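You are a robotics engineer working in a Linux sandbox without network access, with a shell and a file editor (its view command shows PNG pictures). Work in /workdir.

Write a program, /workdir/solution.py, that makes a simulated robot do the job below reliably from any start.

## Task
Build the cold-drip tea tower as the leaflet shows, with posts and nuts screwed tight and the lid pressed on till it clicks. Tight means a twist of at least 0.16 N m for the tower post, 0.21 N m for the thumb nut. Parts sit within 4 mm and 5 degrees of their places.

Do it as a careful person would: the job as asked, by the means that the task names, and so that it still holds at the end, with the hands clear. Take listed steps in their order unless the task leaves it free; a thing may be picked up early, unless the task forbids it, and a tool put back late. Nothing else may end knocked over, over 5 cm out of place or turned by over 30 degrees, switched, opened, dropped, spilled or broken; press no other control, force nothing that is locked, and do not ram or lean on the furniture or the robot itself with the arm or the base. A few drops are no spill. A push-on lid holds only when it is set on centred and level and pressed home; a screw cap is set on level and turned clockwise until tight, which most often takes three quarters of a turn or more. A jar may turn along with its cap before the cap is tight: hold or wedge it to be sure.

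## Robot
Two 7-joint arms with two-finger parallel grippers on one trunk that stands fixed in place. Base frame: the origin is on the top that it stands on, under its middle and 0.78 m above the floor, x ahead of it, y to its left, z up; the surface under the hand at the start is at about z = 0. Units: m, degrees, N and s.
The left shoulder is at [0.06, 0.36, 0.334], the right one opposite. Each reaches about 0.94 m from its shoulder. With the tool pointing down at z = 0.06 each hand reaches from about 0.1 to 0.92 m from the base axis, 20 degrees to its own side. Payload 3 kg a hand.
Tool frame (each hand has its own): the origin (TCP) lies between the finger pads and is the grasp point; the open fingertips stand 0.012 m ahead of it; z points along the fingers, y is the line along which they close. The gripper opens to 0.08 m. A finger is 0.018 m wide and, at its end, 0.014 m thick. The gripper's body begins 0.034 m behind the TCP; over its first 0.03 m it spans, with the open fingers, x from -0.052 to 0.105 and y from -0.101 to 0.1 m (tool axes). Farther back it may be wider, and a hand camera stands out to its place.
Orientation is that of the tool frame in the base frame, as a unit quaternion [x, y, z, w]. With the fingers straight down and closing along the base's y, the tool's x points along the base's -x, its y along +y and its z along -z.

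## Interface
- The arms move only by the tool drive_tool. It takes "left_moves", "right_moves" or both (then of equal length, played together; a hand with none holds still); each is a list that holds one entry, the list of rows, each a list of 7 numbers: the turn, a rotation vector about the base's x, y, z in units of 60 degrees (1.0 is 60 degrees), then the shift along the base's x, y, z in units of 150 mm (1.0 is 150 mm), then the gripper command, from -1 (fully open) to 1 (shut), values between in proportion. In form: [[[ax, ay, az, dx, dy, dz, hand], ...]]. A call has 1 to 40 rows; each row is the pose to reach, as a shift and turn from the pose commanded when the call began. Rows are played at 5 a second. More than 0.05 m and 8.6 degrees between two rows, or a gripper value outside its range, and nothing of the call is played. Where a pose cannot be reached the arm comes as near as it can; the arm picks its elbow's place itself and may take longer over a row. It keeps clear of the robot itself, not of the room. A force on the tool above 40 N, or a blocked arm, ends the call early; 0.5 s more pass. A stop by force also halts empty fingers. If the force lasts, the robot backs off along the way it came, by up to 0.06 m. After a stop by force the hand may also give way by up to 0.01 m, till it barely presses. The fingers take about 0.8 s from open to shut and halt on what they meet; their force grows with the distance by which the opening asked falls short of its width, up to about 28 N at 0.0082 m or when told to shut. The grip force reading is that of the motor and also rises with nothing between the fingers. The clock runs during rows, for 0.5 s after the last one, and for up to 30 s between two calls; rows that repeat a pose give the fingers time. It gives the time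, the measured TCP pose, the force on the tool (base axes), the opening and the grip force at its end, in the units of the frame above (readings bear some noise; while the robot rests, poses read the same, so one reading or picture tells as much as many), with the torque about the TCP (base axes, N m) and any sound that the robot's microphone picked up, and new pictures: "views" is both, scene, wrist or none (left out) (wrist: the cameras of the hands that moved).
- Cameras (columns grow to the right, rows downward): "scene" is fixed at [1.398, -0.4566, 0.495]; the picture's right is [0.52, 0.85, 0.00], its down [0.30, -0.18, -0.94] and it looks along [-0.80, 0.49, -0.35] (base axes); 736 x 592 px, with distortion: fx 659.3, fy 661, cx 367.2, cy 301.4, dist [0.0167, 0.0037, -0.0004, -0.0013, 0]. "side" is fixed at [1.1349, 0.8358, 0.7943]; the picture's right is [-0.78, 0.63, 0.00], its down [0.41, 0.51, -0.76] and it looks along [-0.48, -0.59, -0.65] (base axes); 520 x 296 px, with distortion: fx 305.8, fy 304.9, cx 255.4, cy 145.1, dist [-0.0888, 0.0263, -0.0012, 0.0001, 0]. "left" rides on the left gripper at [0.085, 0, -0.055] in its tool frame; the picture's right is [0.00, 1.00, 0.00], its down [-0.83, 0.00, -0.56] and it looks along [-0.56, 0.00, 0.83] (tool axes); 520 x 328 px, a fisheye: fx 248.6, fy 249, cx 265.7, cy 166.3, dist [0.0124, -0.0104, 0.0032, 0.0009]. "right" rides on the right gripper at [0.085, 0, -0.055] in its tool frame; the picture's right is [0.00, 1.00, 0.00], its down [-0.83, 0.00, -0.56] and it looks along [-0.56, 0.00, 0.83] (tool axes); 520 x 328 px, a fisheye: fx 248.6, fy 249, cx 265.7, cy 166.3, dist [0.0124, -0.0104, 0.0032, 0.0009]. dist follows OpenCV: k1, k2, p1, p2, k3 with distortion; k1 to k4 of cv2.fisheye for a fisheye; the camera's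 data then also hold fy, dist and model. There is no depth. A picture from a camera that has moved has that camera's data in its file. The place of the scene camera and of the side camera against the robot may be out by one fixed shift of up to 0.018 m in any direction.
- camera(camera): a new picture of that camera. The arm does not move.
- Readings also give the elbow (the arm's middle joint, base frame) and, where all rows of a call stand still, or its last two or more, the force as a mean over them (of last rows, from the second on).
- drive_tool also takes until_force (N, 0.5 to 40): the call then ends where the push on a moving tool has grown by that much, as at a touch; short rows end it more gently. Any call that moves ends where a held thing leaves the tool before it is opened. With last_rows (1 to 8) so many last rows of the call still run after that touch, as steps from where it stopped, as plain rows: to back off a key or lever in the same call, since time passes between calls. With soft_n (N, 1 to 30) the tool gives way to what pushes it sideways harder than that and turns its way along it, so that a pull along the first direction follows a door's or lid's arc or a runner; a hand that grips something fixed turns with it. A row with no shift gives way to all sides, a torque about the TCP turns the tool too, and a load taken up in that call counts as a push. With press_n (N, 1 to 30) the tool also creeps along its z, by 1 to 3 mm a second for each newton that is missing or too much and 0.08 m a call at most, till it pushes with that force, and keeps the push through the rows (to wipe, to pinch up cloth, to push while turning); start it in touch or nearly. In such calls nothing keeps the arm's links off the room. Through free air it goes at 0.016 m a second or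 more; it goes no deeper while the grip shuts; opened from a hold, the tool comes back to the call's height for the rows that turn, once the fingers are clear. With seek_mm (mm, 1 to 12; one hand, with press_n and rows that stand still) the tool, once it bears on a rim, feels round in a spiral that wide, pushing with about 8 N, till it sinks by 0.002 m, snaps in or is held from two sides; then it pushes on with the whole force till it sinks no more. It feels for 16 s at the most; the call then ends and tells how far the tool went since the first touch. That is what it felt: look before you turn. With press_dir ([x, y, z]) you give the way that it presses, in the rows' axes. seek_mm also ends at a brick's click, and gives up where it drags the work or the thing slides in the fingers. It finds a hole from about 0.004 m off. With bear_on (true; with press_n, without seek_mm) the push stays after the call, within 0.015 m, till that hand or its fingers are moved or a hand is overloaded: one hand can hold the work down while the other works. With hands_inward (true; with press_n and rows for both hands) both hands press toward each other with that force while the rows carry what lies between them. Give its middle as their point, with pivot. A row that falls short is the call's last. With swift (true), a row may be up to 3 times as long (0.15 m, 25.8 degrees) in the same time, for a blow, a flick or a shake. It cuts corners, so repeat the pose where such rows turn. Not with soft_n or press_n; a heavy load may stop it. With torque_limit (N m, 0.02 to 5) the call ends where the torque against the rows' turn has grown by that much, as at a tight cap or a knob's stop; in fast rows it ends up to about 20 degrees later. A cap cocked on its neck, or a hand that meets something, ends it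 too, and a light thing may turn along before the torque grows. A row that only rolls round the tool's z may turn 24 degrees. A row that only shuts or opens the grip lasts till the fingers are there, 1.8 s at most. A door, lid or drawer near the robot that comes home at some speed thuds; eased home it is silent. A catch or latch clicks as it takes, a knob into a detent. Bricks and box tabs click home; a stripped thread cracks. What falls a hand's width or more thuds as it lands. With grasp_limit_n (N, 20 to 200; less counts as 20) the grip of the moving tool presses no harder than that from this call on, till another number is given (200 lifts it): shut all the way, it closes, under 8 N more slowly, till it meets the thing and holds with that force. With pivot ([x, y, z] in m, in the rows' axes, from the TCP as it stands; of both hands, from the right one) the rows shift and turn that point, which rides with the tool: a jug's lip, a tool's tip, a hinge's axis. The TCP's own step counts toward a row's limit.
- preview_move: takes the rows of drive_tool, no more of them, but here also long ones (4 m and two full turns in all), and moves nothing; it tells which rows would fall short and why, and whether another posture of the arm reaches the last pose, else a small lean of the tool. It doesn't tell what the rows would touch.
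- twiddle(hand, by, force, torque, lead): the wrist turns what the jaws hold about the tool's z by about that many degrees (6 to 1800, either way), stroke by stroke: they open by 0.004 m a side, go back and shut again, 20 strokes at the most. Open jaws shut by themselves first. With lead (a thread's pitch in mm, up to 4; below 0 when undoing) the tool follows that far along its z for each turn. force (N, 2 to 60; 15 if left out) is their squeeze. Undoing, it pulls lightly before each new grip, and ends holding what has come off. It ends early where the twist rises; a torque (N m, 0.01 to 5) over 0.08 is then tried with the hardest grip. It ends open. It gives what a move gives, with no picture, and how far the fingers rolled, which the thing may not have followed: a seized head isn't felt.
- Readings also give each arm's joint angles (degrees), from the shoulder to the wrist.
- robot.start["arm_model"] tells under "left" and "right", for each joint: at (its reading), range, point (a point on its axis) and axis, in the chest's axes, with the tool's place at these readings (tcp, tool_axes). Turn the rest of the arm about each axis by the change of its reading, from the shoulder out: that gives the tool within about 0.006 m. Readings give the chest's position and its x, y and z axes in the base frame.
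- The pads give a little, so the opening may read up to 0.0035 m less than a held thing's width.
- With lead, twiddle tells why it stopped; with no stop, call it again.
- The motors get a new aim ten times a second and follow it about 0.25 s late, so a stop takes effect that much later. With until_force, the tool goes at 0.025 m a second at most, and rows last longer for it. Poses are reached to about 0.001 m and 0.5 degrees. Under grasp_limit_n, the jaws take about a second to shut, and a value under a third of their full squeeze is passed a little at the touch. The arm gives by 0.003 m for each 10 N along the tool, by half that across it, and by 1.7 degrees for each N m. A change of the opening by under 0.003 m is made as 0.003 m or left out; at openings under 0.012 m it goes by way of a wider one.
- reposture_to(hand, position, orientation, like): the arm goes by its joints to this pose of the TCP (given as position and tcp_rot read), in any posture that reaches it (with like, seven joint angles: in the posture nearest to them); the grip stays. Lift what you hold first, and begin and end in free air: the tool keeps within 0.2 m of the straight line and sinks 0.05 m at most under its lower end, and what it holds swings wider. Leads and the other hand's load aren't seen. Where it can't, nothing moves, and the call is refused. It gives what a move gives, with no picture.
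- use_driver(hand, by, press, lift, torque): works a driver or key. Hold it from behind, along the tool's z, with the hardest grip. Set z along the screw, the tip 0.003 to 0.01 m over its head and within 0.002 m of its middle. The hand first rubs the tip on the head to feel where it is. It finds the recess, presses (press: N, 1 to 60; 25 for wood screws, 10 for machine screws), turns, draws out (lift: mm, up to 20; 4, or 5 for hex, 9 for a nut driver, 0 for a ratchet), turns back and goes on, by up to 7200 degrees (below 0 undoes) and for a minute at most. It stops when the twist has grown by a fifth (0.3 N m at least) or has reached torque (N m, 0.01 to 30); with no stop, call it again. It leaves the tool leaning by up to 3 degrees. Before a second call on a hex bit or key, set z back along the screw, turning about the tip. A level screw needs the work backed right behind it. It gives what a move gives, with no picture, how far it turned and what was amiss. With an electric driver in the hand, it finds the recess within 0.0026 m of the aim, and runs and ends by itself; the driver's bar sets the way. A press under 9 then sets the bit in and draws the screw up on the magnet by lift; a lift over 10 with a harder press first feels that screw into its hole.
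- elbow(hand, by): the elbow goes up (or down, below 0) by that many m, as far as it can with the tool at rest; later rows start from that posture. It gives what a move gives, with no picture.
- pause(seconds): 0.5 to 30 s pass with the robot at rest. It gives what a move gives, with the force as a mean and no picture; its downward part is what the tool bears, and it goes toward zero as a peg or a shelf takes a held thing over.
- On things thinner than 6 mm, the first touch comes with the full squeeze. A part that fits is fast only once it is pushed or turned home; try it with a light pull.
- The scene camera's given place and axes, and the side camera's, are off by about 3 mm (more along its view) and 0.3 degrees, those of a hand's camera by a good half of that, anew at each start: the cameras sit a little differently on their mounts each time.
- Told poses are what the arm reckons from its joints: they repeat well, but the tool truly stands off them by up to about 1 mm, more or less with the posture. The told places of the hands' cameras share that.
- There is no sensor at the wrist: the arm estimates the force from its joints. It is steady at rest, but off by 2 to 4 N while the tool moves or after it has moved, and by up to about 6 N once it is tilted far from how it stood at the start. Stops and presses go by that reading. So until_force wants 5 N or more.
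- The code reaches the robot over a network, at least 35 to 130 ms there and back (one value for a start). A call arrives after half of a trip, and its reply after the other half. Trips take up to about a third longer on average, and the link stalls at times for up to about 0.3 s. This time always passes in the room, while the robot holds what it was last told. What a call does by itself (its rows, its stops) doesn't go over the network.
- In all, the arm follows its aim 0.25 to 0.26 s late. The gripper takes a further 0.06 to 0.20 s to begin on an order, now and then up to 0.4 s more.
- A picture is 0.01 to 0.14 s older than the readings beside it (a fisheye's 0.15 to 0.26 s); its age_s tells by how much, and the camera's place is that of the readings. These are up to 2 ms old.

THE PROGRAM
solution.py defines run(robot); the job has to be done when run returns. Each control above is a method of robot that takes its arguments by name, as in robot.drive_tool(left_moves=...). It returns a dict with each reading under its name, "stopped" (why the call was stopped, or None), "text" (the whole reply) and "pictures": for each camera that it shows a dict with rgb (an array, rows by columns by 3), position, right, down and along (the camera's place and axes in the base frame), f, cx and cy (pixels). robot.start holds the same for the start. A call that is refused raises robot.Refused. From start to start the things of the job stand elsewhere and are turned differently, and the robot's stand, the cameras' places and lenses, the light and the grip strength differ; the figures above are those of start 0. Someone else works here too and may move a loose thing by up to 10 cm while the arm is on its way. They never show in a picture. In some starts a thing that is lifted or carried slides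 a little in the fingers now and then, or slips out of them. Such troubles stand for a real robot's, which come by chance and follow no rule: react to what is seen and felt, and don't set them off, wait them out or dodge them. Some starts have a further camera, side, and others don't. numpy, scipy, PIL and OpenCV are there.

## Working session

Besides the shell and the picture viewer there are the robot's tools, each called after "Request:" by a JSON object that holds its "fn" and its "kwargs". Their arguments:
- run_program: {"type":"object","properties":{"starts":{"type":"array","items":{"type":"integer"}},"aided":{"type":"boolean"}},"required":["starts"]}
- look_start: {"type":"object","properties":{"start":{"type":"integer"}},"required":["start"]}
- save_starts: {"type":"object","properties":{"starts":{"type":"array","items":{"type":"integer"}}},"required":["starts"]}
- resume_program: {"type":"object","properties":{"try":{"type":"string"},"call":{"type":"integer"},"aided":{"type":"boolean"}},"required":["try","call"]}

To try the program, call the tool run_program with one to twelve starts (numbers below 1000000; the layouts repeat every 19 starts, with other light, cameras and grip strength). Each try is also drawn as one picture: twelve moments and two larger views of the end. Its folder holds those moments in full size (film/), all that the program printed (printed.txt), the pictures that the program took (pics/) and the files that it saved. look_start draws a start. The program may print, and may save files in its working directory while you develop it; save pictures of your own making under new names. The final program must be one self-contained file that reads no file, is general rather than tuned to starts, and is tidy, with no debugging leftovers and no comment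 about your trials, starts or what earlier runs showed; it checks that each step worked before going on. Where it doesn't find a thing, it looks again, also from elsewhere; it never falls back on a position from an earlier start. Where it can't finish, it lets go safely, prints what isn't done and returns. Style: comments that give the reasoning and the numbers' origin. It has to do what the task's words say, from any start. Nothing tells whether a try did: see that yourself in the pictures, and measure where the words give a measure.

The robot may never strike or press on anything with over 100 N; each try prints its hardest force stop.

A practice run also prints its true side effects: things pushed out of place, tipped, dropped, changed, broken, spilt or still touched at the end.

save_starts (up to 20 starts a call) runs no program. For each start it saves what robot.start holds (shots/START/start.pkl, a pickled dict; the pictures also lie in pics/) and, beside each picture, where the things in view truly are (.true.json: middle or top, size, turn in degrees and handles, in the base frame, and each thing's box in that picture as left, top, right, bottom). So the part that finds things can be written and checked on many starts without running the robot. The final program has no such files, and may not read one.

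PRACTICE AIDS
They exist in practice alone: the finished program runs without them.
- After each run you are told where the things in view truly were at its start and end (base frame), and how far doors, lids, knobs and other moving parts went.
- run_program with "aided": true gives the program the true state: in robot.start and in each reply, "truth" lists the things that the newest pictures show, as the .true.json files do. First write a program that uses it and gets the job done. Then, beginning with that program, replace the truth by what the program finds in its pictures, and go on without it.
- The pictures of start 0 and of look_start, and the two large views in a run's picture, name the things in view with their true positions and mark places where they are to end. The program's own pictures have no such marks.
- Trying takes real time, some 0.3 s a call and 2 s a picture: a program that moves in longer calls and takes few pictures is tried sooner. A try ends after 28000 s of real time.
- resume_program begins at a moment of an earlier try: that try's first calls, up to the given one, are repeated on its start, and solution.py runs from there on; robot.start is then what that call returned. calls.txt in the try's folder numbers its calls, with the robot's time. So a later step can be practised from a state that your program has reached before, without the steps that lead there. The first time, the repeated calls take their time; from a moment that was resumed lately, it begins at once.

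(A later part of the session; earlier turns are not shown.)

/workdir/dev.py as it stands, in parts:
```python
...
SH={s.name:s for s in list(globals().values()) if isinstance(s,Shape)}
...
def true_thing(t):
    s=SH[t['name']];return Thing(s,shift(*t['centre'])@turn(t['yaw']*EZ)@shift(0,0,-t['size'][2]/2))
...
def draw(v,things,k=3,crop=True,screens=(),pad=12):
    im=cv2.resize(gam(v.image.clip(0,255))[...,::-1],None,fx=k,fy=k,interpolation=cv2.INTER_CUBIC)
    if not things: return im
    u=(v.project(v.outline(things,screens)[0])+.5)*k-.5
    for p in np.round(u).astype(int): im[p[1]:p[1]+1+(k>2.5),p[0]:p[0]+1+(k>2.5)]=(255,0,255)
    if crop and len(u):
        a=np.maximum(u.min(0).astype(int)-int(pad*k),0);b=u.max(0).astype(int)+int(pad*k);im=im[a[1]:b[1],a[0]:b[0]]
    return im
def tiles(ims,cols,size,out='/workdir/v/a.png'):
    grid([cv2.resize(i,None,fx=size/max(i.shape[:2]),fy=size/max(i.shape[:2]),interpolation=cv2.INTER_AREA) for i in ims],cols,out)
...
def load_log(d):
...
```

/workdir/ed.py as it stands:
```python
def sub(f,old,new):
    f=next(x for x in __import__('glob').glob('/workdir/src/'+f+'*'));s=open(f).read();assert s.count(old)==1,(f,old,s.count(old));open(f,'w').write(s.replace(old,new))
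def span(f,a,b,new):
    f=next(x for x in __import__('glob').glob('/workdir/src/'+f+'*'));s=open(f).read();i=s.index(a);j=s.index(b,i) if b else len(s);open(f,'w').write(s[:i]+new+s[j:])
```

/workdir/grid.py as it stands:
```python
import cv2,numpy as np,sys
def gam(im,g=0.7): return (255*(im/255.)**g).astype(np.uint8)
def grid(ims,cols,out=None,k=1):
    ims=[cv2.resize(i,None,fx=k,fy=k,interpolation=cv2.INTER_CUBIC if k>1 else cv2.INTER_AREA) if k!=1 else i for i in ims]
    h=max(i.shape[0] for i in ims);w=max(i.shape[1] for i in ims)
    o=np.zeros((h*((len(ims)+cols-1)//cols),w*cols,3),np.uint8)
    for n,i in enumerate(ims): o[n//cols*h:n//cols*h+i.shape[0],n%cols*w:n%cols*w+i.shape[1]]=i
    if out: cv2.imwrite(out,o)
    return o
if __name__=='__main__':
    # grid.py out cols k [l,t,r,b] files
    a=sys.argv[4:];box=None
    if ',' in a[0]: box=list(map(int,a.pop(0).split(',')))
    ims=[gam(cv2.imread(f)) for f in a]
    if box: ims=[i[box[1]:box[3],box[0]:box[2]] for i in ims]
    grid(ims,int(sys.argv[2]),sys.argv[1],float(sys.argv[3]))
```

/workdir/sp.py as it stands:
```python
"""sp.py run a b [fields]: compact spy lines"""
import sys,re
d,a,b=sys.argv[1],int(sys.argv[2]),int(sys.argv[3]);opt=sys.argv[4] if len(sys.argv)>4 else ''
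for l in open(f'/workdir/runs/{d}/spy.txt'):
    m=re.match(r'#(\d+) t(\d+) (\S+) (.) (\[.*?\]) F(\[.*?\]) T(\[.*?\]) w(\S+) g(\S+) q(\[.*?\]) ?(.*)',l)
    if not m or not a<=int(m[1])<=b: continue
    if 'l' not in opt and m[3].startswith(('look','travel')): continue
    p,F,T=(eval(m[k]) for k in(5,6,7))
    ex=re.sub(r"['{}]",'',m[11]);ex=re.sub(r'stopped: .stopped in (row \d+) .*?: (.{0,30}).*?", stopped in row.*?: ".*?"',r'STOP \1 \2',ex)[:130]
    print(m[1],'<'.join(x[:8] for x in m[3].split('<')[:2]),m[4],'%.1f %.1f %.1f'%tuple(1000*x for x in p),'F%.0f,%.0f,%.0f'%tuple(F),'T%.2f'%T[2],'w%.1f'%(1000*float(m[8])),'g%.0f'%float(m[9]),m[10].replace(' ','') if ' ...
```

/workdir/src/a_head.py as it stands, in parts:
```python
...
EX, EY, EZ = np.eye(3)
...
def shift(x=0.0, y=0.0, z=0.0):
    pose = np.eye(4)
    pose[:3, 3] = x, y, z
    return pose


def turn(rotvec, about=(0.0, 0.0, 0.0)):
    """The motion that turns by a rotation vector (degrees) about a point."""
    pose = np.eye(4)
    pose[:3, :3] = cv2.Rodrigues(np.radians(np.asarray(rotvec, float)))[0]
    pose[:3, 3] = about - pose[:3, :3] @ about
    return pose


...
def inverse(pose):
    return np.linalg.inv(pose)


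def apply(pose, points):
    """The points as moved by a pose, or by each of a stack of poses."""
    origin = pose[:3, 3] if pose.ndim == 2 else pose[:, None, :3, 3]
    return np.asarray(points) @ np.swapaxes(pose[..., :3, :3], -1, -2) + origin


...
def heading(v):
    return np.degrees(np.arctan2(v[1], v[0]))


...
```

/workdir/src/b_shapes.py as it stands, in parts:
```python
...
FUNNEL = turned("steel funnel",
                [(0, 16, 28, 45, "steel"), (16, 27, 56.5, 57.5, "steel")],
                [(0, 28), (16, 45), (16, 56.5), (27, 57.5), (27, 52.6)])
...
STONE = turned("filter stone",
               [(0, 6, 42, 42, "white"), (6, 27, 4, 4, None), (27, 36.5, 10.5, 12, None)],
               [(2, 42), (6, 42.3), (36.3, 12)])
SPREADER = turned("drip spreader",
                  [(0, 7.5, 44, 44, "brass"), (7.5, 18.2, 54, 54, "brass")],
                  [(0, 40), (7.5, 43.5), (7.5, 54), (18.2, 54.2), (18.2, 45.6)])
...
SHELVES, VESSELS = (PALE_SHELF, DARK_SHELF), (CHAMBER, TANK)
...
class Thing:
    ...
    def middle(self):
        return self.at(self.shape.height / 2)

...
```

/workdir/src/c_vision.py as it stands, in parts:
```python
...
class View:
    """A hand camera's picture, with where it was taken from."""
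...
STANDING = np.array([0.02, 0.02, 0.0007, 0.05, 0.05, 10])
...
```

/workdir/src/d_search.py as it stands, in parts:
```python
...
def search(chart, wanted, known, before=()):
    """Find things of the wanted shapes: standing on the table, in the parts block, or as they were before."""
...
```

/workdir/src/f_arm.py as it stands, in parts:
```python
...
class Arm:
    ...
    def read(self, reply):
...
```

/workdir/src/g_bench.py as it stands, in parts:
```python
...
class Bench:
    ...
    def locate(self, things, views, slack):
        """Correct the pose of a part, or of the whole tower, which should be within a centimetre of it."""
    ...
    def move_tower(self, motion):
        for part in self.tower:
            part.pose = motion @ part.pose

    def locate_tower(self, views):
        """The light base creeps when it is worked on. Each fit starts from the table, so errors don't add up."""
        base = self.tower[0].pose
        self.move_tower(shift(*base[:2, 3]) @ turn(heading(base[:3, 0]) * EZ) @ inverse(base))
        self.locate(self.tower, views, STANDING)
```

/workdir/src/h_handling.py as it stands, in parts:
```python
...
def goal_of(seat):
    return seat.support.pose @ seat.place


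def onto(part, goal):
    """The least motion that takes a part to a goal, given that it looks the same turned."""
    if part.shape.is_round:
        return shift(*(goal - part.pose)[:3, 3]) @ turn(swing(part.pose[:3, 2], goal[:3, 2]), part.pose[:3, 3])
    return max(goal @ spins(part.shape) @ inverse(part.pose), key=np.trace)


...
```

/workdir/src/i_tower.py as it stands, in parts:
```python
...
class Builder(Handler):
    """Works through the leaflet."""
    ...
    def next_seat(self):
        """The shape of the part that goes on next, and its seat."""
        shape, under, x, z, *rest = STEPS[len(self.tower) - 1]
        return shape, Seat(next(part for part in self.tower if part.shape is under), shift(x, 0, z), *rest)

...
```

```bash
cd /workdir && grep -h ' hold ' runs/02[267]_start*/log.txt /dev/null -H | python3 -c "
import sys,re
for l in sys.stdin:
    p=[float(x) for x in re.search(r'piv\[(.*?)\]',l)[1].split()]
    if abs(p[1])>5 or 'FAIL' in l: print(re.sub(r' +',' ',l[5:].strip().replace('/log.txt:',''))[:150])
"; cat > t5.py <<'E'
from dev import *
ims=[]
for r in ('027_start49','027_start44','027_start45','027_start57'):
    V=load_log(r)
    L=open(f'runs/{r}/log.txt').read().split('\n')
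    a=[int(l.split()[1][1:]) for l in L if 'hold filter' in l][-1];b=[int(l.split()[1][1:]) for l in L if 'seen_in filter' in l][0]
    for n in (97 if r[-2:]=='49' else a,b):
        ims.append(draw(V[n],[]))
print(ims[0].shape)
k=ims[0].shape[1]/520
tiles([i[int(90*k):int(250*k),int(185*k):int(345*k)] for i in ims],4,300)
E
python3 t5.py
```

```text
022_start4 #119 v46 hold filter stone m0.70 slip[ 4.3 0.1 -1.5] piv[-0. -6. -0.] err[-0.9 -2.1 2.4] trueT0
022_start4 #552 v152 hold thumb nut m0.56 slip[-1.5 -0.1 0.4] piv[-0. 8.9 0. ] err[-0.9 -1.2 1.7] trueT8
022_start4 #1266 v307 hold tank lid m0.69 slip[3.7 0.2 1. ] piv[ 0. -7.7 0. ] err[ 2.1 -0.2 -1.4] trueT1
026_start39 #887 v237 hold tank lid m0.70 slip[ 2.2 -0.1 2.5] piv[-0. -9.3 -0. ] err[ 0.5 -0.4 -3.3] trueT1
026_start40 #510 v136 hold filter stone m0.43 slip[9.9 0.1 2.8] piv[ 0. -40.7 0. ] err[ 3.2 -4.9 2. ] trueT0
026_start40 #512 v137 hold filter stone m0.54 slip[ 6.8 0.3 -9.1] piv[-0.1 39.1 -0. ] err[-8.2 14. 12.6] trueT0
026_start51 #440 v119 hold filter stone m0.75 slip[2.5 0.2 2.6] piv[-0. -7.6 -0. ] err[-0.2 0.2 -3.5] trueT0
027_start44 #429 v111 hold dark shelf m0.68 slip[ 1.5 0.3 -0. ] piv[ 0. -8.8 0. ] err[-0.2 -0.4 -0.7] trueT9
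027_start44 #446 v117 hold dark shelf m0.65 slip[0.6 0.2 0.6] piv[ 0.1 -7.8 -0.1] err[-0.6 -0.2 -0.5] trueT7
027_start44 #459 v122 hold dark shelf m0.72 slip[0.7 0.1 1. ] piv[-0.1 -7.5 0. ] err[-0.8 -0.4 -0.4] trueT7
027_start44 #526 v149 hold dark shelf m0.67 slip[ 2. 0.6 -0.1] piv[-0. -9. -0.] err[-0.2 0.6 -0.3] trueT9
027_start49 #379 v97 hold filter stone m0.42 slip[7.5 0.1 5.3] piv[ -0. -35.5 0. ] err[ 5.9 4.2 -1.3] trueT0
027_start49 #383 v98 hold filter stone m0.76 slip[-9.5 0.6 0.2] piv[-0.1 36.1 -0. ] err[ 0.9 -0.7 -0.9] trueT35
027_start49 #390 v101 hold filter stone m0.42 slip[4.3 0.1 8.1] piv[ -0. -36.3 -0. ] err[ 8.6 6.3 -3.9] trueT1
027_start49 #392 v102 hold filter stone m0.60 slip[-7.3 -0. -4.1] piv[ 0.1 34.6 0. ] err[ 1.6 -0.3 -1. ] trueT1
(984, 1560, 3)
```

View /workdir/v/a.png

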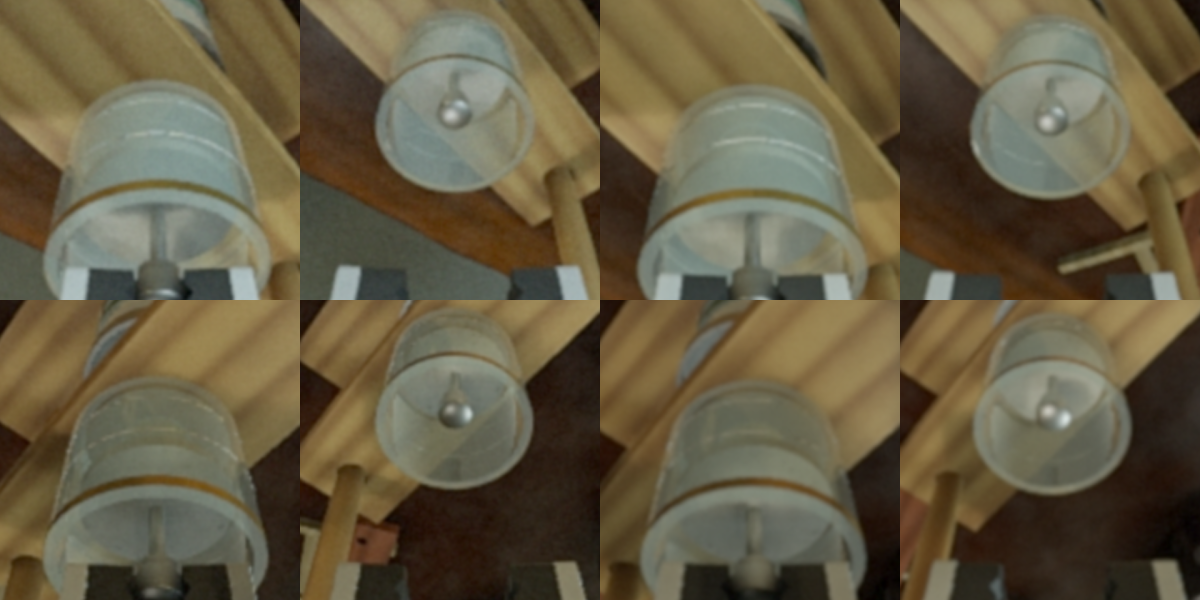

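```bash
cd /workdir && awk '/PICK fit_next dark/{f=1} f' runs/027_start44/log.txt | head -32 | cut -c1-125 | tr -s ' '; python3 sp.py 027_start44 424 432 | cut -c1-170
```

```text
#407 PICK fit_next dark shelf [0.586 0.453 0.018] left pitch0 h15 cost0.7
 #411 v104 pick dark shelf m0.81/0.49 d[-0.2 -0.1 -0.2] T0.6 err[ 0.1 0.4 -0.4] trueT0 
 #413 v105 pick dark shelf m0.76/0.46 d[-0.3 0.3 -0.1] T2.3 err[ 0. 0.6 -0.5] trueT0 
 #418 v106 hold dark shelf m0.50 slip[-0.1 -0.2 -0.2] piv[ 0. -0.1 0.1] err[ 0.2 0.5 -0.3] trueT0 
 #420 v107 hold dark shelf m0.75 slip[-0.3 -0.3 0.2] piv[ 0.1 -0.1 -0. ] err[ 0.1 -0.4 -1.1] trueT2 
 #426 v110 hold dark shelf m0.69 slip[ 0.1 0.2 -0.2] piv[ 0.1 -0. 0. ] err[-0.8 -0.2 -0.3] trueT2 
 #426 v110 check_load tower base m0.66/0.27 d[ 1.5 -0.4 0.6] T0.0 err[ 1.5 -0.3 0.6] trueT0 
 #429 v111 hold dark shelf m0.68 slip[ 1.5 0.3 -0. ] piv[ 0. -8.8 0. ] err[-0.2 -0.4 -0.7] trueT9 
 #429 v111 check_load tower base m0.66/0.26 d[ 0.1 -0. 0.6] T0.0 err[ 1.5 -0.3 0.6] trueT0 
 #433 v112 hold dark shelf m0.73 slip[ 0.2 -0.2 -0.2] piv[ 0. -0.2 0.1] err[-0.1 0.2 -0.2] trueT0 
 #439 v115 hold dark shelf m0.73 slip[-0.1 0.2 0. ] piv[ 0. -0.2 -0.1] err[-0.6 -0.5 0.3] trueT0 
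 #439 v115 check_load tower base m0.74/0.27 d[ 0. -0.3 0.5] T0.0 err[ 1.6 -0.6 0.5] trueT0 
 #442 v116 hold dark shelf m0.74 slip[ 0.4 -0.4 0. ] piv[-0. -3.7 0. ] err[-0.3 0.2 -0.5] trueT3 
 #442 v116 check_load tower base m0.74/0.27 d[0. 0. 0.5] T0.0 err[ 1.6 -0.6 0.5] trueT0 
 #446 v117 hold dark shelf m0.65 slip[0.6 0.2 0.6] piv[ 0.1 -7.8 -0.1] err[-0.6 -0.2 -0.5] trueT7 
 #446 v117 check_load tower base m0.74/0.27 d[-0. 0. 0.5] T0.0 err[ 1.6 -0.6 0.5] trueT0 
 #450 v118 hold dark shelf m0.74 slip[ 0.5 -0. -0. ] piv[ 0. -0.1 0. ] err[-0.2 -0. -0.1] trueT0 
 #456 v121 hold dark shelf m0.73 slip[-0.1 -0.2 -0.6] piv[ 0.1 -0.1 -0. ] err[-0.6 -0.4 -0.1] trueT0 
 #456 v121 check_load tower base m0.77/0.28 d[ 0.2 -0.1 0.5] T0.0 err[ 1.8 -0.6 0.5] trueT0 
 #459 v122 hold dark shelf m0.72 slip[0.7 0.1 1. ] piv[-0.1 -7.5 0. ] err[-0.8 -0.4 -0.4] trueT7 
 #459 v122 check_load tower base m0.77/0.28 d[ 0. -0. 0.5] T0.0 err[ 1.8 -0.6 0.5] trueT0 
Setback: the dark shelf has turned in the fingers.
 #461 v123 hold dark shelf m0.73 slip[-0.4 0. 0.3] piv[-0. 0.2 -0. ] err[-1. -0.6 -0.7] trueT7 
#505 EXAMINE dark shelf [0.587 0.452 0.018] T0 m0.80 -> T0 m0.82 (T0 m0.82) err[-0.8 -0. -0. ] trueT0
#505 survey base 77; leafl 56 T60; teapo 0; block 93; nut 79; bowl 78; bowl 77; bowl 77; tank 75; lid 70; nut 68; beake 33; s
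#505 PICK fit_next dark shelf [0.586 0.452 0.018] left pitch0 h15 cost0.7
 #508 v142 pick dark shelf m0.80/0.50 d[ 0.3 -0.1 -0.1] T0.6 err[-0.5 -0.2 -0.2] trueT0 
 #510 v143 pick dark shelf m0.77/0.47 d[-0.1 0.1 0. ] T1.2 err[-0.6 -0.1 -0.2] trueT0 
 #515 v144 hold dark shelf m0.50 slip[-0.4 -0.1 0.2] piv[ 0.1 -0. -0. ] err[ 0.3 0.3 -0.4] trueT0 
 #517 v145 hold dark shelf m0.74 slip[ 0.1 -0.2 0.4] piv[ 0.1 0.1 -0.2] err[-0.9 -0.7 -0.8] trueT1 
 #523 v148 hold dark shelf m0.68 slip[-0.2 -0.2 -0.2] piv[0.1 0. 0.1] err[-0.5 -0.6 -0. ] trueT1 
 #523 v148 check_load tower base m0.66/0.27 d[1.1 0.1 0.6] T0.0 err[ 1.5 -0.3 0.6] trueT0 
425 move<carry_to l 556.3 206.6 268.2 F-0,1,-0 T-0.13 w57.7 g24  
427 move<carry_to l 556.7 206.4 258.7 F-1,-0,-1 T-0.13 w57.7 g24  
428 carry_to<set_down l 556.9 206.9 242.3 F-2,1,1 T-0.05 w57.7 g24  STOP row 10 the force on the tool changed 
430 move<carry_to l 556.7 206.5 261.7 F-3,3,-1 T-0.21 w57.7 g24  
431 move<travel l 556.5 206.4 302.5 F-0,-0,0 T-0.11 w57.7 g24  
432 take_pos<travel l 557.0 204.0 287.6 F-3,-1,-0 T-0.17 w57.7 g24  
```

```bash
cd /workdir && sed -n '/^def nudge\|^def gather\|^def fit/,$p' src/c_vision.py | head -130; cat pecks.py; python3 pecks.py 027 | cut -c1-250
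```

```text
def fit(things, views, slack, screens=(), reaches=(5, 4, 3, 2, 1.5), about=None):
    """Move the things, as one rigid body, till their edges lie on those in the views.

    slack is a vector like STANDING, or a 6 x n matrix whose columns are the likely motions.
    """
    modes = np.diag(slack) if np.ndim(slack) == 1 else slack
    about = things[0].middle if about is None else about
    used = np.zeros(modes.shape[1])
    for reach in reaches:
        outlines = [(view, *view.outline(things, screens)) for view in views]
        moved = np.eye(4)
        for _ in range(2):
            rows, miss = map(np.concatenate, zip(*(
                edge_equations(view, apply(moved, points), normals, about, reach)
                for view, points, normals in outlines)))
            rows = rows @ modes
            change = np.linalg.solve(rows.T @ rows + np.eye(len(used)), rows.T @ miss - used)
            used += change
            step = modes @ change
            moved = shift(*step[:3]) @ turn(step[3:], about) @ moved
            about = about + step[:3]
        for thing in things:
            thing.pose = moved @ thing.pose


def calibrate(things, views):
    """Correct one camera's mount, from its views of standing things from several sides.

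    A camera that sits off its place shows a thing off to another side for each turn of the
    hand, whereas the thing stays put; that it stands on the table gives the camera's height.
    """
    mount = views[0].mount
    slack = np.array([0.002, 0.002, 0.003, 0.2, 0.2, 0.2])      # the mounts' stated scatter
    used = np.append(mount[:3, 3], turn_between(np.eye(4), mount)) / slack
    for reach in (5, 4, 3, 2, 2, 1.5, 1.5):
        normal, wanted = np.eye(6), -used
        for thing in things:
            fit([thing], views, STANDING, things, reaches=(reach,))
            own, camera, miss = [np.eye(6)], [np.zeros((6, 6))], [-np.eye(6)[2] * thing.pose[2, 3] / STANDING[2]]
            for view in views:
                rows, missing = edge_equations(view, *view.outline([thing], things), thing.middle, reach)
                turns = rows[:, 3:] + np.radians(np.cross(thing.middle - view.eye, rows[:, :3]))
                own.append(rows * STANDING)
                camera.append(-np.hstack([rows[:, :3] @ view.pose[:3, :3], turns @ view.pose[:3, :3]]) * slack)
                miss.append(missing)
            own, camera, miss = map(np.concatenate, (own, camera, miss))
            camera -= own @ np.linalg.lstsq(own, camera)[0]     # leave out what moving the thing explains
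            normal += camera.T @ camera
            wanted = wanted + camera.T @ miss
        used = used + np.linalg.solve(normal, wanted)
        mount[:] = shift(*(used * slack)[:3]) @ turn((used * slack)[3:])


def agreement(things, views, shifts=np.zeros((1, 3)), screens=(), spacing=3.0):
    """For each shift of the things, the share of their outline that the views bear out."""
    total, count = np.zeros(len(shifts)), 10      # a few points alone prove nothing
    for view in views:
        points, normals = view.outline(things, screens, spacing)
        found = sample(view.edges, view.project(points + shifts[:, None]))
        total += np.einsum("spk,pk->s", found, doubled(normals))
        count += len(points)
    return total / count


def slide(things, views, shifts, screens=()):
    """Move the things by that one of the shifts which agrees best; gives the agreement."""
    scores = agreement(things, views, shifts, screens, spacing=5.0)
    for thing in things:
        thing.pose = shift(*shifts[np.argmax(scores)]) @ thing.pose
    return scores.max()


def level_shifts(reach, step):
    side = spaced(-reach, reach, step)
    return lattice(side, side, [0.0])


def colours(thing, views, screens=()):
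    """The median colour that the views show on each of the thing's materials."""
    found = {}
    for stuff, patch in thing.shape.patches.items():
        points = apply(thing.pose, patch)
        seen = np.concatenate([sample(view.image, view.project(points[view.shows(points, (thing, *screens))]))
                               for view in views])
        if len(seen) >= 5 * len(views):
            found[stuff] = np.median(seen, 0)
    return found


# Each material's log(red / green) and log(blue / green) in the hand cameras, and the
# difference that counts as half a match: about twice what light and colour cast make.
TINTS = {"wood": ((0.28, -0.70), (0.20, 0.40)), "red wood": ((0.54, -0.50), (0.22, 0.35)),
         "light wood": ((0.10, -0.46), (0.20, 0.30)), "brass": ((0.25, -1.30), (0.30, 0.60)),
         "glass": ((-0.08, -0.22), (0.20, 0.30)), "steel": ((0.0, -0.22), (0.25, 0.35)),
         "white": ((0.02, -0.22), (0.20, 0.30))}
# Agreements: clutter gives about 0.1, a look-alike or a wrong way up 0.2 to 0.4, the thing itself 0.4 to 0.8.
SEEN, LIKELY, SURE = 0.22, 0.32, 0.44


def likeness(colour, stuff):
    middle, spread = TINTS[stuff]
    tint = np.log((colour[..., ::2] + 2) / (colour[..., 1:2] + 2))
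    return 1 / (1 + (((tint - middle) / spread) ** 2).sum(-1) ** 2)


def showing(colour, stuff):
    """1 where a material shows; the dark table has no tint to go by."""
    return likeness(colour, stuff) * np.clip(colour[..., 1] / 50, 0, 1)
"""pecks.py 022: first relative error (hold - tower) in tool frame and number of pecks for each placing"""
import sys,re,glob,pickle,numpy as np,collections
R=collections.defaultdict(list)
for run in sys.argv[1:]:
  for d in sorted(glob.glob(f'/workdir/runs/{run}_*')):
    tools=[]
    with open(d+'/log.pkl','rb') as f:
        while True:
            try: tools.append(pickle.load(f)['tool'])
            except EOFError: break
    for blk in open(d+'/log.txt').read().split(' PICK ')[1:]:
        if not blk.startswith('fit_next'): continue
        m=re.findall(r'v(\d+) hold (\w+ \w+) m\S+ .*?err\[(.*?)\].*\n.*check_load tower base .*?err\[(.*?)\]',blk)
        if m:
            v,n,a,b=m[0];e=(np.fromstring(a,sep=' ')-np.fromstring(b,sep=' '))@tools[int(v)][:3,:3]
            R[n].append('%.1f,%.1f,%.1f'%tuple(e)+(f'/{len(m)-1}' if len(m)!=2 else ''))
for n in R: print(n,' '.join(R[n]))
tower post 0.8,0.3,-1.3 0.0,0.5,-2.0 0.1,0.8,-0.7 1.0,0.3,-1.3/2 1.0,0.2,-1.7/3 0.2,0.4,0.6 -0.1,-0.5,-0.6 0.3,0.5,-0.3/3 0.2,-0.5,-0.8 0.3,0.7,-0.4 -0.1,-0.8,-0.6 -0.5,1.1,-0.4 0.1,-0.4,-0.5 -2.1,0.5,0.8 -0.7,0.2,-1.0 0.2,0.7,-1.1
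tea carafe 0.0,-0.1,-0.3 0.8,-0.5,-0.3 0.5,0.2,-0.1 -0.0,0.9,-0.4 -0.7,-0.5,-0.1 0.0,-0.2,0.6 -0.6,0.6,0.0 -0.5,0.6,0.2
steel funnel -0.1,0.5,0.1 -0.5,0.5,-0.7 0.1,0.2,-0.6 0.9,0.5,-0.3 0.2,-0.1,-1.0 0.2,0.4,-0.3 0.6,-0.4,-0.7 0.7,-0.3,-0.9
pale shelf 0.4,-0.4,0.1 -0.2,1.0,-0.3 0.2,0.4,-0.6 -0.8,-0.7,-0.2 0.2,0.5,-0.3 -1.3,1.2,0.6 -0.5,0.0,0.5
leaf chamber 0.1,0.6,-0.4 -0.2,-0.5,-0.9 -0.8,-0.4,-0.3 -0.2,-0.6,-0.3 0.2,-0.3,-0.4 0.6,-0.2,-0.7 0.7,0.1,-0.5
filter stone 1.0,0.5,0.5 0.9,-0.6,0.6 0.3,0.3,1.3 0.3,0.8,0.7/3 1.0,-0.1,0.2 -0.1,-0.2,0.4 1.0,0.1,0.8 -0.3,0.4,1.4
drip spreader 0.4,-0.3,-1.0 -0.6,0.3,-0.3 1.1,-0.3,-0.5 0.6,0.1,-1.4 0.6,-0.3,-0.6 -0.6,0.8,0.0 0.6,0.3,0.1
dark shelf -0.0,-2.3,0.9/6 -0.4,-2.0,0.6 0.5,0.9,-1.2 -0.5,0.2,0.7 -0.5,-0.6,0.9 -0.7,0.1,0.8 -0.0,0.9,0.6 -0.6,0.5,0.5 -0.5,-0.9,1.1
thumb nut 0.5,-0.8,-0.0/2 -0.0,0.4,0.3 0.9,0.5,-0.6 1.7,0.3,-0.4/10 0.0,0.1,0.5/2 -0.6,-1.0,-0.5 -0.6,0.4,0.4 1.1,-0.1,-0.5 0.2,0.7,-0.3/5 0.9,0.7,-0.7/10 -0.1,0.3,0.2 -0.7,0.2,0.2 0.0,0.5,0.6 -0.4,0.8,0.6
water tank -0.8,-0.3,0.1 0.1,0.2,0.8 0.3,-0.5,-0.6 -0.4,0.6,-0.2 0.3,0.4,-0.1 -0.2,0.3,-0.5 -0.2,0.1,0.5
tank lid -0.7,-0.6,-0.3 -0.1,0.0,0.3 0.3,0.6,-0.4 -0.1,-0.8,-0.4 0.3,-0.2,-0.5 0.0,0.9,0.3 0.3,-0.2,0.1
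```

```bash
cd /workdir && grep -n -B1 -A1 '^STANDING\|^LOOSE' src/c_vision.py; sed -n '/^def edge_equations/,/^def fit/p' src/c_vision.py; sed -n '/^def load_log/,/^def /p' dev.py
```

```text
140-# The 0.7 mm in height allows for the arm's own error of up to 1 mm.
141:STANDING = np.array([0.02, 0.02, 0.0007, 0.05, 0.05, 10])
142:LOOSE = np.array([0.02, 0.02, 0.02, 15, 15, 15])
143-EDGE_NOISE = 1.0        # pixels; more than a single edge's scatter, as neighbours err alike
def edge_equations(view, points, normals, about, reach):
    """Weighted rows of (pixels per shift and per degree about a point) = (pixels missing)."""
    miss, clear = view.nearest_edges(points, normals, reach)
    pull = view.pull(points, normals)
    rows = np.hstack([pull, np.radians(np.cross(points - about, pull))])
    weight = np.sqrt(clear) / (1 + (2.5 * miss / reach) ** 2) / EDGE_NOISE
    return rows * weight[:, None], miss * weight


def fit(things, views, slack, screens=(), reaches=(5, 4, 3, 2, 1.5), about=None):
def load_log(d):
    out=[];M={}
    with open('/workdir/runs/'+d+'/log.pkl','rb') as f:
        while True:
            try: e=pickle.load(f)
            except EOFError: break
            M.setdefault(e['side'],np.eye(4))[:]=e['mount']
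            p=dict(e['pic'],rgb=cv2.imdecode(e['pic']['rgb'],1));v=View(p,e['tool'],e['opening'],M[e['side']])
            v.n=len(out);v.side,v.tag,v.truth,v.opening=e['side'],e['tag'],[t for t in e['truth'] if 'centre' in t],e['opening']
            v.things=[Thing(SH[n],p) for n,p,_ in e['things']];v.load=None;v.tower=[]
            for t,(_,_,k) in zip(v.things,e['things']):
                if k=='load': v.load=t;v.load_then=copy(t)
                if k=='tower': v.tower.append(t)
            out.append(v)
    return out
def offline(runs,call):
```

```bash
cd /workdir && cat > t7.py <<'E'
"""relative placing error at the seat's entry for variants of the tower fit"""
from dev import *
import glob,collections
from multiprocessing import Pool
def job(d):
    V=load_log(d);out=[]
    for i,v in enumerate(V):
        if v.tag[0]=='check_load' and 'fit_next' in v.tag and V[i-1].tag[0]!='check_load' and i+1<len(V) and V[i+1].load and len(v.tower)>2:
            part=v.load;hold=inverse(V[i+1].tool)@V[i+1].load.pose;part.pose=v.tool@hold
            views=[u for u in V[i-2:i] if u.tag[0]=='carry_to' and part.shape in SHELVES]+[v]
            tr=lambda t:min((x['centre'] for x in v.truth if x['name']==t.name),key=lambda c:np.linalg.norm(c-t.middle),default=None)
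            tb=[x for u in V[i-3:i+1] for x in u.truth if x['name']=='tower base']
            if tr(part) is None or not tb: continue
            eh=part.middle-tr(part);row=[]
            for tilt in (.05,.15,.3,.6):
                b=Builder.__new__(Builder);b.tower=[copy(t) for t in v.tower];b.loose=[t for t in v.things if t not in v.tower];b.arms=[]
                base=b.tower[0].pose;b.move_tower(shift(*base[:2,3])@turn(heading(base[:3,0])*EZ)@inverse(base))
                try: b.locate(b.tower,views,np.array([.02,.02,.0007,tilt,tilt,10]))
                except Failed: break
                seat=b.next_seat()[1];p=apply(goal_of(seat),[0,0,seat.entry]);B=b.tower[0]
                row.append((eh-(p-apply(onto(B,true_thing(tb[-1]).pose),p)))@v.tool[:3,:2]*1e3)
            else: out.append((part.name,d,np.array(row)))
    return out
if __name__=='__main__':
    cv2.setNumThreads(1)
    R=sum(Pool(2).map(job,[os.path.basename(d) for d in sorted(glob.glob('runs/02[267]_start*'))],1),[])
    for n in dict.fromkeys(r[0] for r in R):
        a=np.array([r[2] for r in R if r[0]==n]);print(n,len(a),'mean',a.mean(0)[[0,2]].round(1).tolist(),'rms',np.sqrt((a**2).sum(2).mean(0)).round(2),'max',np.linalg.norm(a,axis=2).max(0).round(1))
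E
time python3 t7.py 2>&1 | tail -14
```

```text
tea carafe 20 mean [[-0.2, 0.1], [-0.2, 0.0]] rms [0.71 0.7  0.7  0.7 ] max [1.2 1.2 1.2 1.3]
steel funnel 19 mean [[0.5, 0.0], [0.5, 0.0]] rms [0.79 0.79 0.8  0.8 ] max [1.3 1.3 1.3 1.3]
pale shelf 19 mean [[-0.3, 0.2], [-0.4, 0.0]] rms [0.79 0.77 0.78 0.79] max [1.7 1.5 1.4 1.4]
leaf chamber 19 mean [[0.2, -0.0], [0.3, -0.0]] rms [0.74 0.75 0.75 0.76] max [1.3 1.3 1.3 1.3]
filter stone 22 mean [[0.1, 0.2], [0.1, 0.2]] rms [0.83 0.87 0.89 0.89] max [1.4 1.4 1.4 1.4]
drip spreader 19 mean [[0.5, 0.1], [0.6, -0.0]] rms [0.86 0.93 0.96 0.97] max [1.3 1.5 1.6 1.6]
thumb nut 38 mean [[0.8, 0.3], [1.0, 0.3]] rms [1.55 1.7  1.74 1.75] max [3.9 4.1 4.1 4.2]
water tank 18 mean [[0.0, 0.1], [0.1, 0.1]] rms [0.85 0.87 0.84 0.83] max [1.8 1.8 1.7 1.8]
tank lid 20 mean [[-0.0, 0.1], [-0.1, 0.1]] rms [0.73 0.82 0.84 0.85] max [1.5 1.7 1.7 1.7]
real	1m18.722s
user	2m23.362s
sys	0m9.256s
```

```bash
cd /workdir && sed -i "s/b.arms=\[\]/b.arms=[type('a',(),dict(load=part))]/; s/len(v.tower)>2:/v.load.shape in SHELVES:/" t7.py && cat >> t7.py <<'E'
    for r in R:
        if np.abs(r[2]).max()>1.2: print(r[0],r[1],r[2].round(1).tolist())
E
python3 t7.py 2>&1 | tail -14; cat > t5.py <<'E'
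from dev import *
V=load_log('027_start44')
T=V[111].tower
tiles([draw(V[n],T if k else []) for k in (0,1) for n in (108,109,110)],3,500)
E
python3 t5.py
```

```text
pale shelf 19 mean [[-0.3, 0.2], [-0.4, 0.0]] rms [0.79 0.77 0.78 0.79] max [1.7 1.5 1.4 1.4]
pale shelf 027_start57 [[-1.2, 1.1], [-1.2, 0.8], [-1.2, 0.7], [-1.2, 0.7]]
```

```bash
cd /workdir && python3 -c "
from t7 import *
V=load_log('027_start44');v=V[110];print(v.tag,V[109].tag,v.load.name,len(v.tower),[x['name'] for x in v.truth]);print(job('027_start44'))
print([(t.name,t.middle.round(3)) for t in v.tower])"
```

```text
['check_load', 'carry_to', 'set_down', 'fit_next', 'build', ''] ['carry_to', 'set_down', 'fit_next', 'build', 'run', ''] dark shelf 9 ['tower base', 'pale shelf', 'dark shelf', 'tea carafe', 'steel funnel', 'leaf chamber', 'filter stone', 'drip spreader', 'water tank', 'tower post', 'thumb nut', 'tower post', 'thumb nut', 'tank lid', 'teapot lid', 'dark teapot']
[('pale shelf', '027_start44', array([[ 0.2458, -0.2963],
       [ 0.126 , -0.12  ],
       [ 0.0935, -0.0557],
       [ 0.08  , -0.0305]]))]
[('tower base', array([0.555, 0.205, 0.017])), ('tower post', array([0.551, 0.125, 0.131])), ('tower post', array([0.559, 0.285, 0.131])), ('tea carafe', array([0.555, 0.205, 0.046])), ('steel funnel', array([0.555, 0.205, 0.075])), ('pale shelf', array([0.555, 0.205, 0.121])), ('leaf chamber', array([0.555, 0.205, 0.141])), ('filter stone', array([0.555, 0.205, 0.149])), ('drip spreader', array([0.555, 0.205, 0.179]))]
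```

View /workdir/v/a.png

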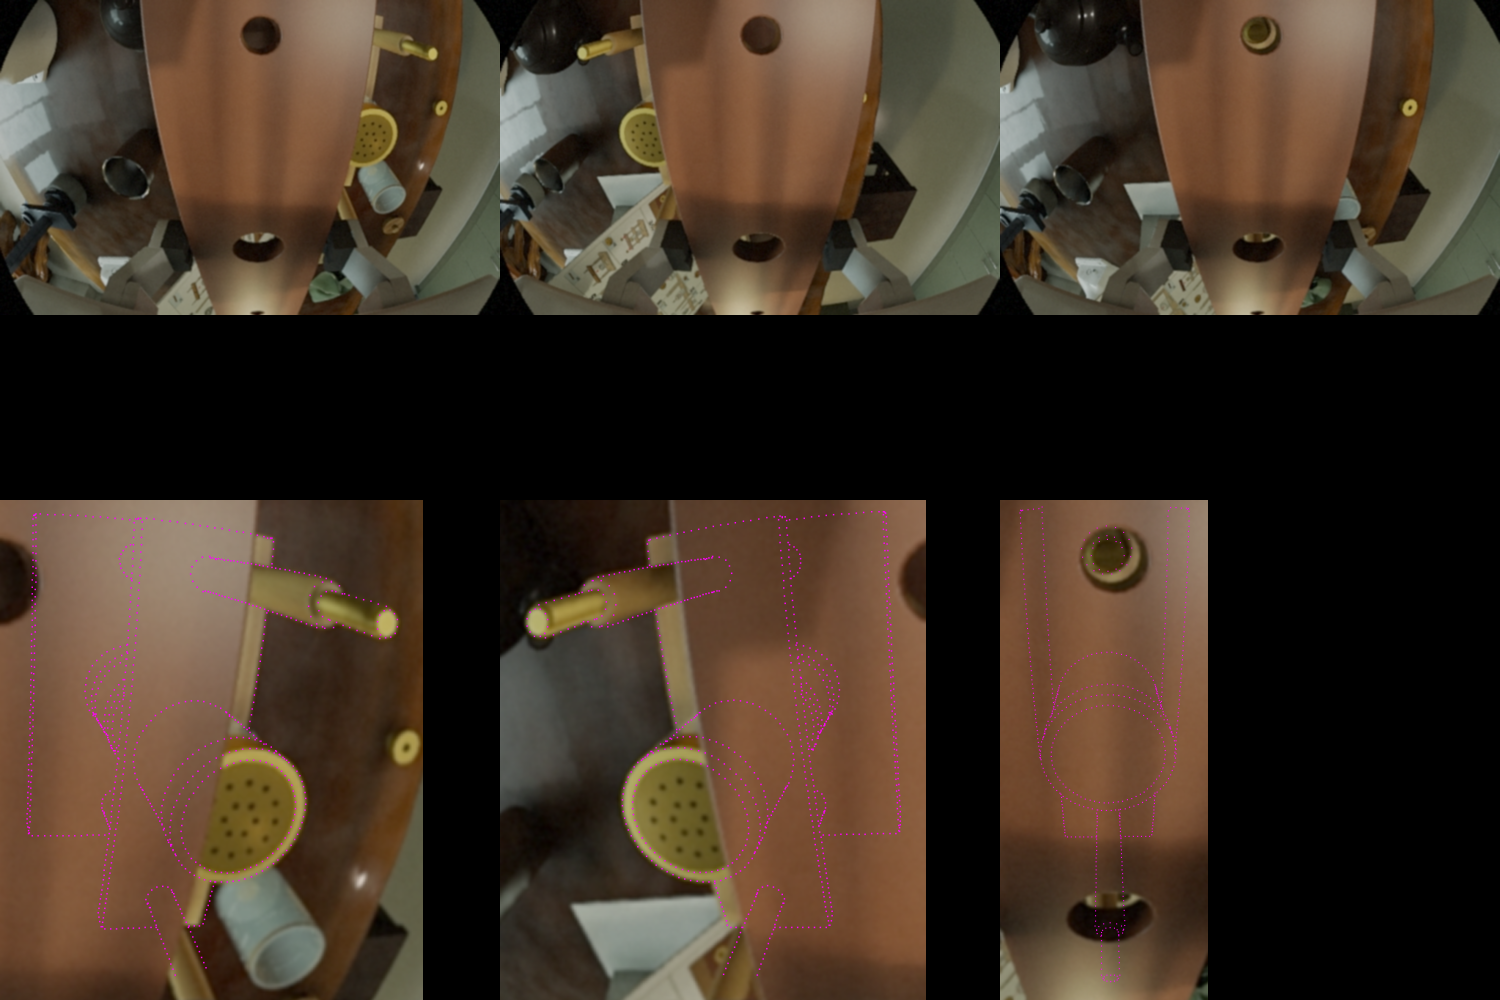

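```bash
cd /workdir && python3 - <<'E'
s=open('dev.py').read()
s=s.replace("v=View(p,e['tool'],e['opening'],M[e['side']])\n","v=View(p,e['tool'],e['opening'],M[e['side']],next((Thing(SH[n],q) for n,q,k in e['things'] if k=='load'),None))\n")
open('dev.py','w').write(s)
E
sed -n '/^class View/,/def project/p;/    def outline/,/def nearest_edges/p' src/c_vision.py; cat > e1.py <<'E'
from ed import *
span('g_','''    def locate_tower''',None,'''    def locate_tower(self, views):
        """The light base creeps when it is worked on. Each fit starts from the table, so errors don't add up.

        Funnel, stone and spreader have 2 to 3 mm of play and bear nothing, so they are left out.
        """
        base = self.tower[0].pose
        self.move_tower(shift(*base[:2, 3]) @ turn(heading(base[:3, 0]) * EZ) @ inverse(base))
        riders = {part: inverse(self.tower[0].pose) @ part.pose
                  for part in self.tower if part.shape in (FUNNEL, STONE, SPREADER)}
        self.locate([part for part in self.tower if part not in riders], views, STANDING)
        for part, place in riders.items():
            part.pose = self.tower[0].pose @ place
''')
E
python3 e1.py; python3 - <<'E'
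s=open('t7.py').read()
s=s.replace("v.load.shape in SHELVES:","len(v.tower)>4:").replace("(.05,.15,.3,.6)","(0,1)").replace("try: b.locate(b.tower,views,np.array([.02,.02,.0007,tilt,tilt,10]))","try: b.locate_tower(views) if tilt else b.locate(b.tower,views,STANDING)").replace("[[0,2]]","")
s=s.replace("if np.abs(r[2]).max()>1.2","if np.abs(r[2]).max()>1.2 and 'shelf' in r[0]")
open('t7.py','w').write(s)
E
python3 t7.py 2>&1 | tail -20
```

```text
class View:
    """A hand camera's picture, with where it was taken from."""
    FAINT = 3.0     # grey levels per pixel: about three times the gradient of the grain
    CONE = 62       # the fisheye's picture ends this far from its axis

    def __init__(self, picture, tool, opening, mount, load=None):
        self.tool = tool
        self.load, self.load_then = load, copy(load)
        self.hand = Thing(Shape("hand", boxes=hand_boxes(opening)[:FINGER_BOXES + 1]), tool)
        self.told = frame(picture["position"], [picture["right"], picture["down"], picture["along"]])
        self.mount = mount      # this camera's correction, shared by all of its views
        self.focal = np.array([picture["f"], picture.get("fy", picture["f"])])
        self.centre = np.array([picture["cx"], picture["cy"]])
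        self.bend = np.append(np.asarray(picture["dist"])[::-1], 1.0)
        self.image = cv2.GaussianBlur(picture["rgb"].astype(np.float32), (0, 0), 0.6)
        self.edges = edge_field(self.image, self.FAINT * np.sqrt(3))

    def paper(self):
        """This view in black and white: white where it is pale, with the print wiped off."""
        view = copy(self)
        pale = cv2.morphologyEx(np.float32(showing(self.image, "glass") > 0.3), cv2.MORPH_CLOSE, np.ones((9, 9)))
        view.image = np.dstack([100 * cv2.GaussianBlur(pale, (0, 0), 1)] * 3)
        view.edges = edge_field(view.image, self.FAINT * np.sqrt(3))
        return view

    def blurred(self, point, width):
        """This view with its edges spread by that width at a point, so that rough guesses score too."""
        view = copy(self)
        view.edges = cv2.GaussianBlur(self.edges, (0, 0), width * self.focal[0] / np.linalg.norm(point - self.eye))
        return view

    @property
    def pose(self):
        return self.told @ self.mount

    @property
    def eye(self):
        return self.pose[:3, 3]

    def project(self, points):
    def outline(self, things, screens=(), spacing=3.0):
        """The things' visible edge points, about spacing pixels apart, and their normals in the picture."""
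        points, tangents = [], []
        for thing in things:
            step = spacing * np.linalg.norm(thing.middle - self.eye) / self.focal[0]
            spots, along = thing.shape.edges(apply(inverse(thing.pose), self.eye), step)
            spots = apply(thing.pose, spots)
            shown = self.shows(spots, [s for s in (*things, *screens) if s is not thing])
            points.append(spots[shown])
            tangents.append(along[shown] @ thing.pose[:3, :3].T)
        points, tangents = np.concatenate(points), np.concatenate(tangents)
        along = unit(self.project(points + 1e-4 * tangents) - self.project(points))
        return points, along[:, ::-1] * (1, -1)

    def nearest_edges(self, points, normals, reach):
pale shelf 19 mean [[-0.3, 0.2], [-0.3, 0.2]] rms [0.79 0.8 ] max [1.7 1.7]
leaf chamber 19 mean [[0.2, -0.0], [0.2, -0.0]] rms [0.74 0.75] max [1.3 1.3]
filter stone 22 mean [[0.1, 0.2], [0.1, 0.2]] rms [0.83 0.83] max [1.4 1.4]
drip spreader 19 mean [[0.5, 0.1], [0.5, 0.1]] rms [0.86 0.86] max [1.3 1.3]
thumb nut 38 mean [[0.8, 0.3], [0.8, 0.3]] rms [1.55 1.57] max [3.9 3.8]
water tank 17 mean [[0.1, 0.1], [0.1, 0.1]] rms [0.75 0.75] max [1.8 1.8]
tank lid 20 mean [[-0.0, 0.1], [-0.0, 0.1]] rms [0.73 0.73] max [1.5 1.5]
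pale shelf 027_start57 [[-1.2, 1.1], [-1.2, 1.2]]
```

```bash
cd /workdir && sed -i 's/^            tr=lambda/            for u in views: u.load=part\n            tr=lambda/; s/len(v.tower)>4:/v.load.shape is DARK_SHELF:/; s/except Failed: break/except Failed: print("fail",d,tilt);break/' t7.py && python3 t7.py 2>&1 | tail -20
```

```text
dark shelf 23 mean [[-0.4, -0.5], [-0.4, -0.2]] rms [1.26 0.89] max [2.4 1.4]
dark shelf 022_start14 [[-1.3, -0.2], [-1.2, -0.4]]
dark shelf 026_start41 [[-1.5, 0.5], [-1.3, 0.4]]
dark shelf 026_start43 [[-1.2, -0.1], [-1.3, 0.2]]
dark shelf 027_start44 [[-0.0, -2.4], [-0.1, -1.3]]
dark shelf 027_start44 [[0.0, -2.2], [-0.1, -0.9]]
dark shelf 027_start44 [[-0.0, -2.4], [-0.1, -1.1]]
dark shelf 027_start44 [[-0.4, -2.1], [-0.5, -0.9]]
```

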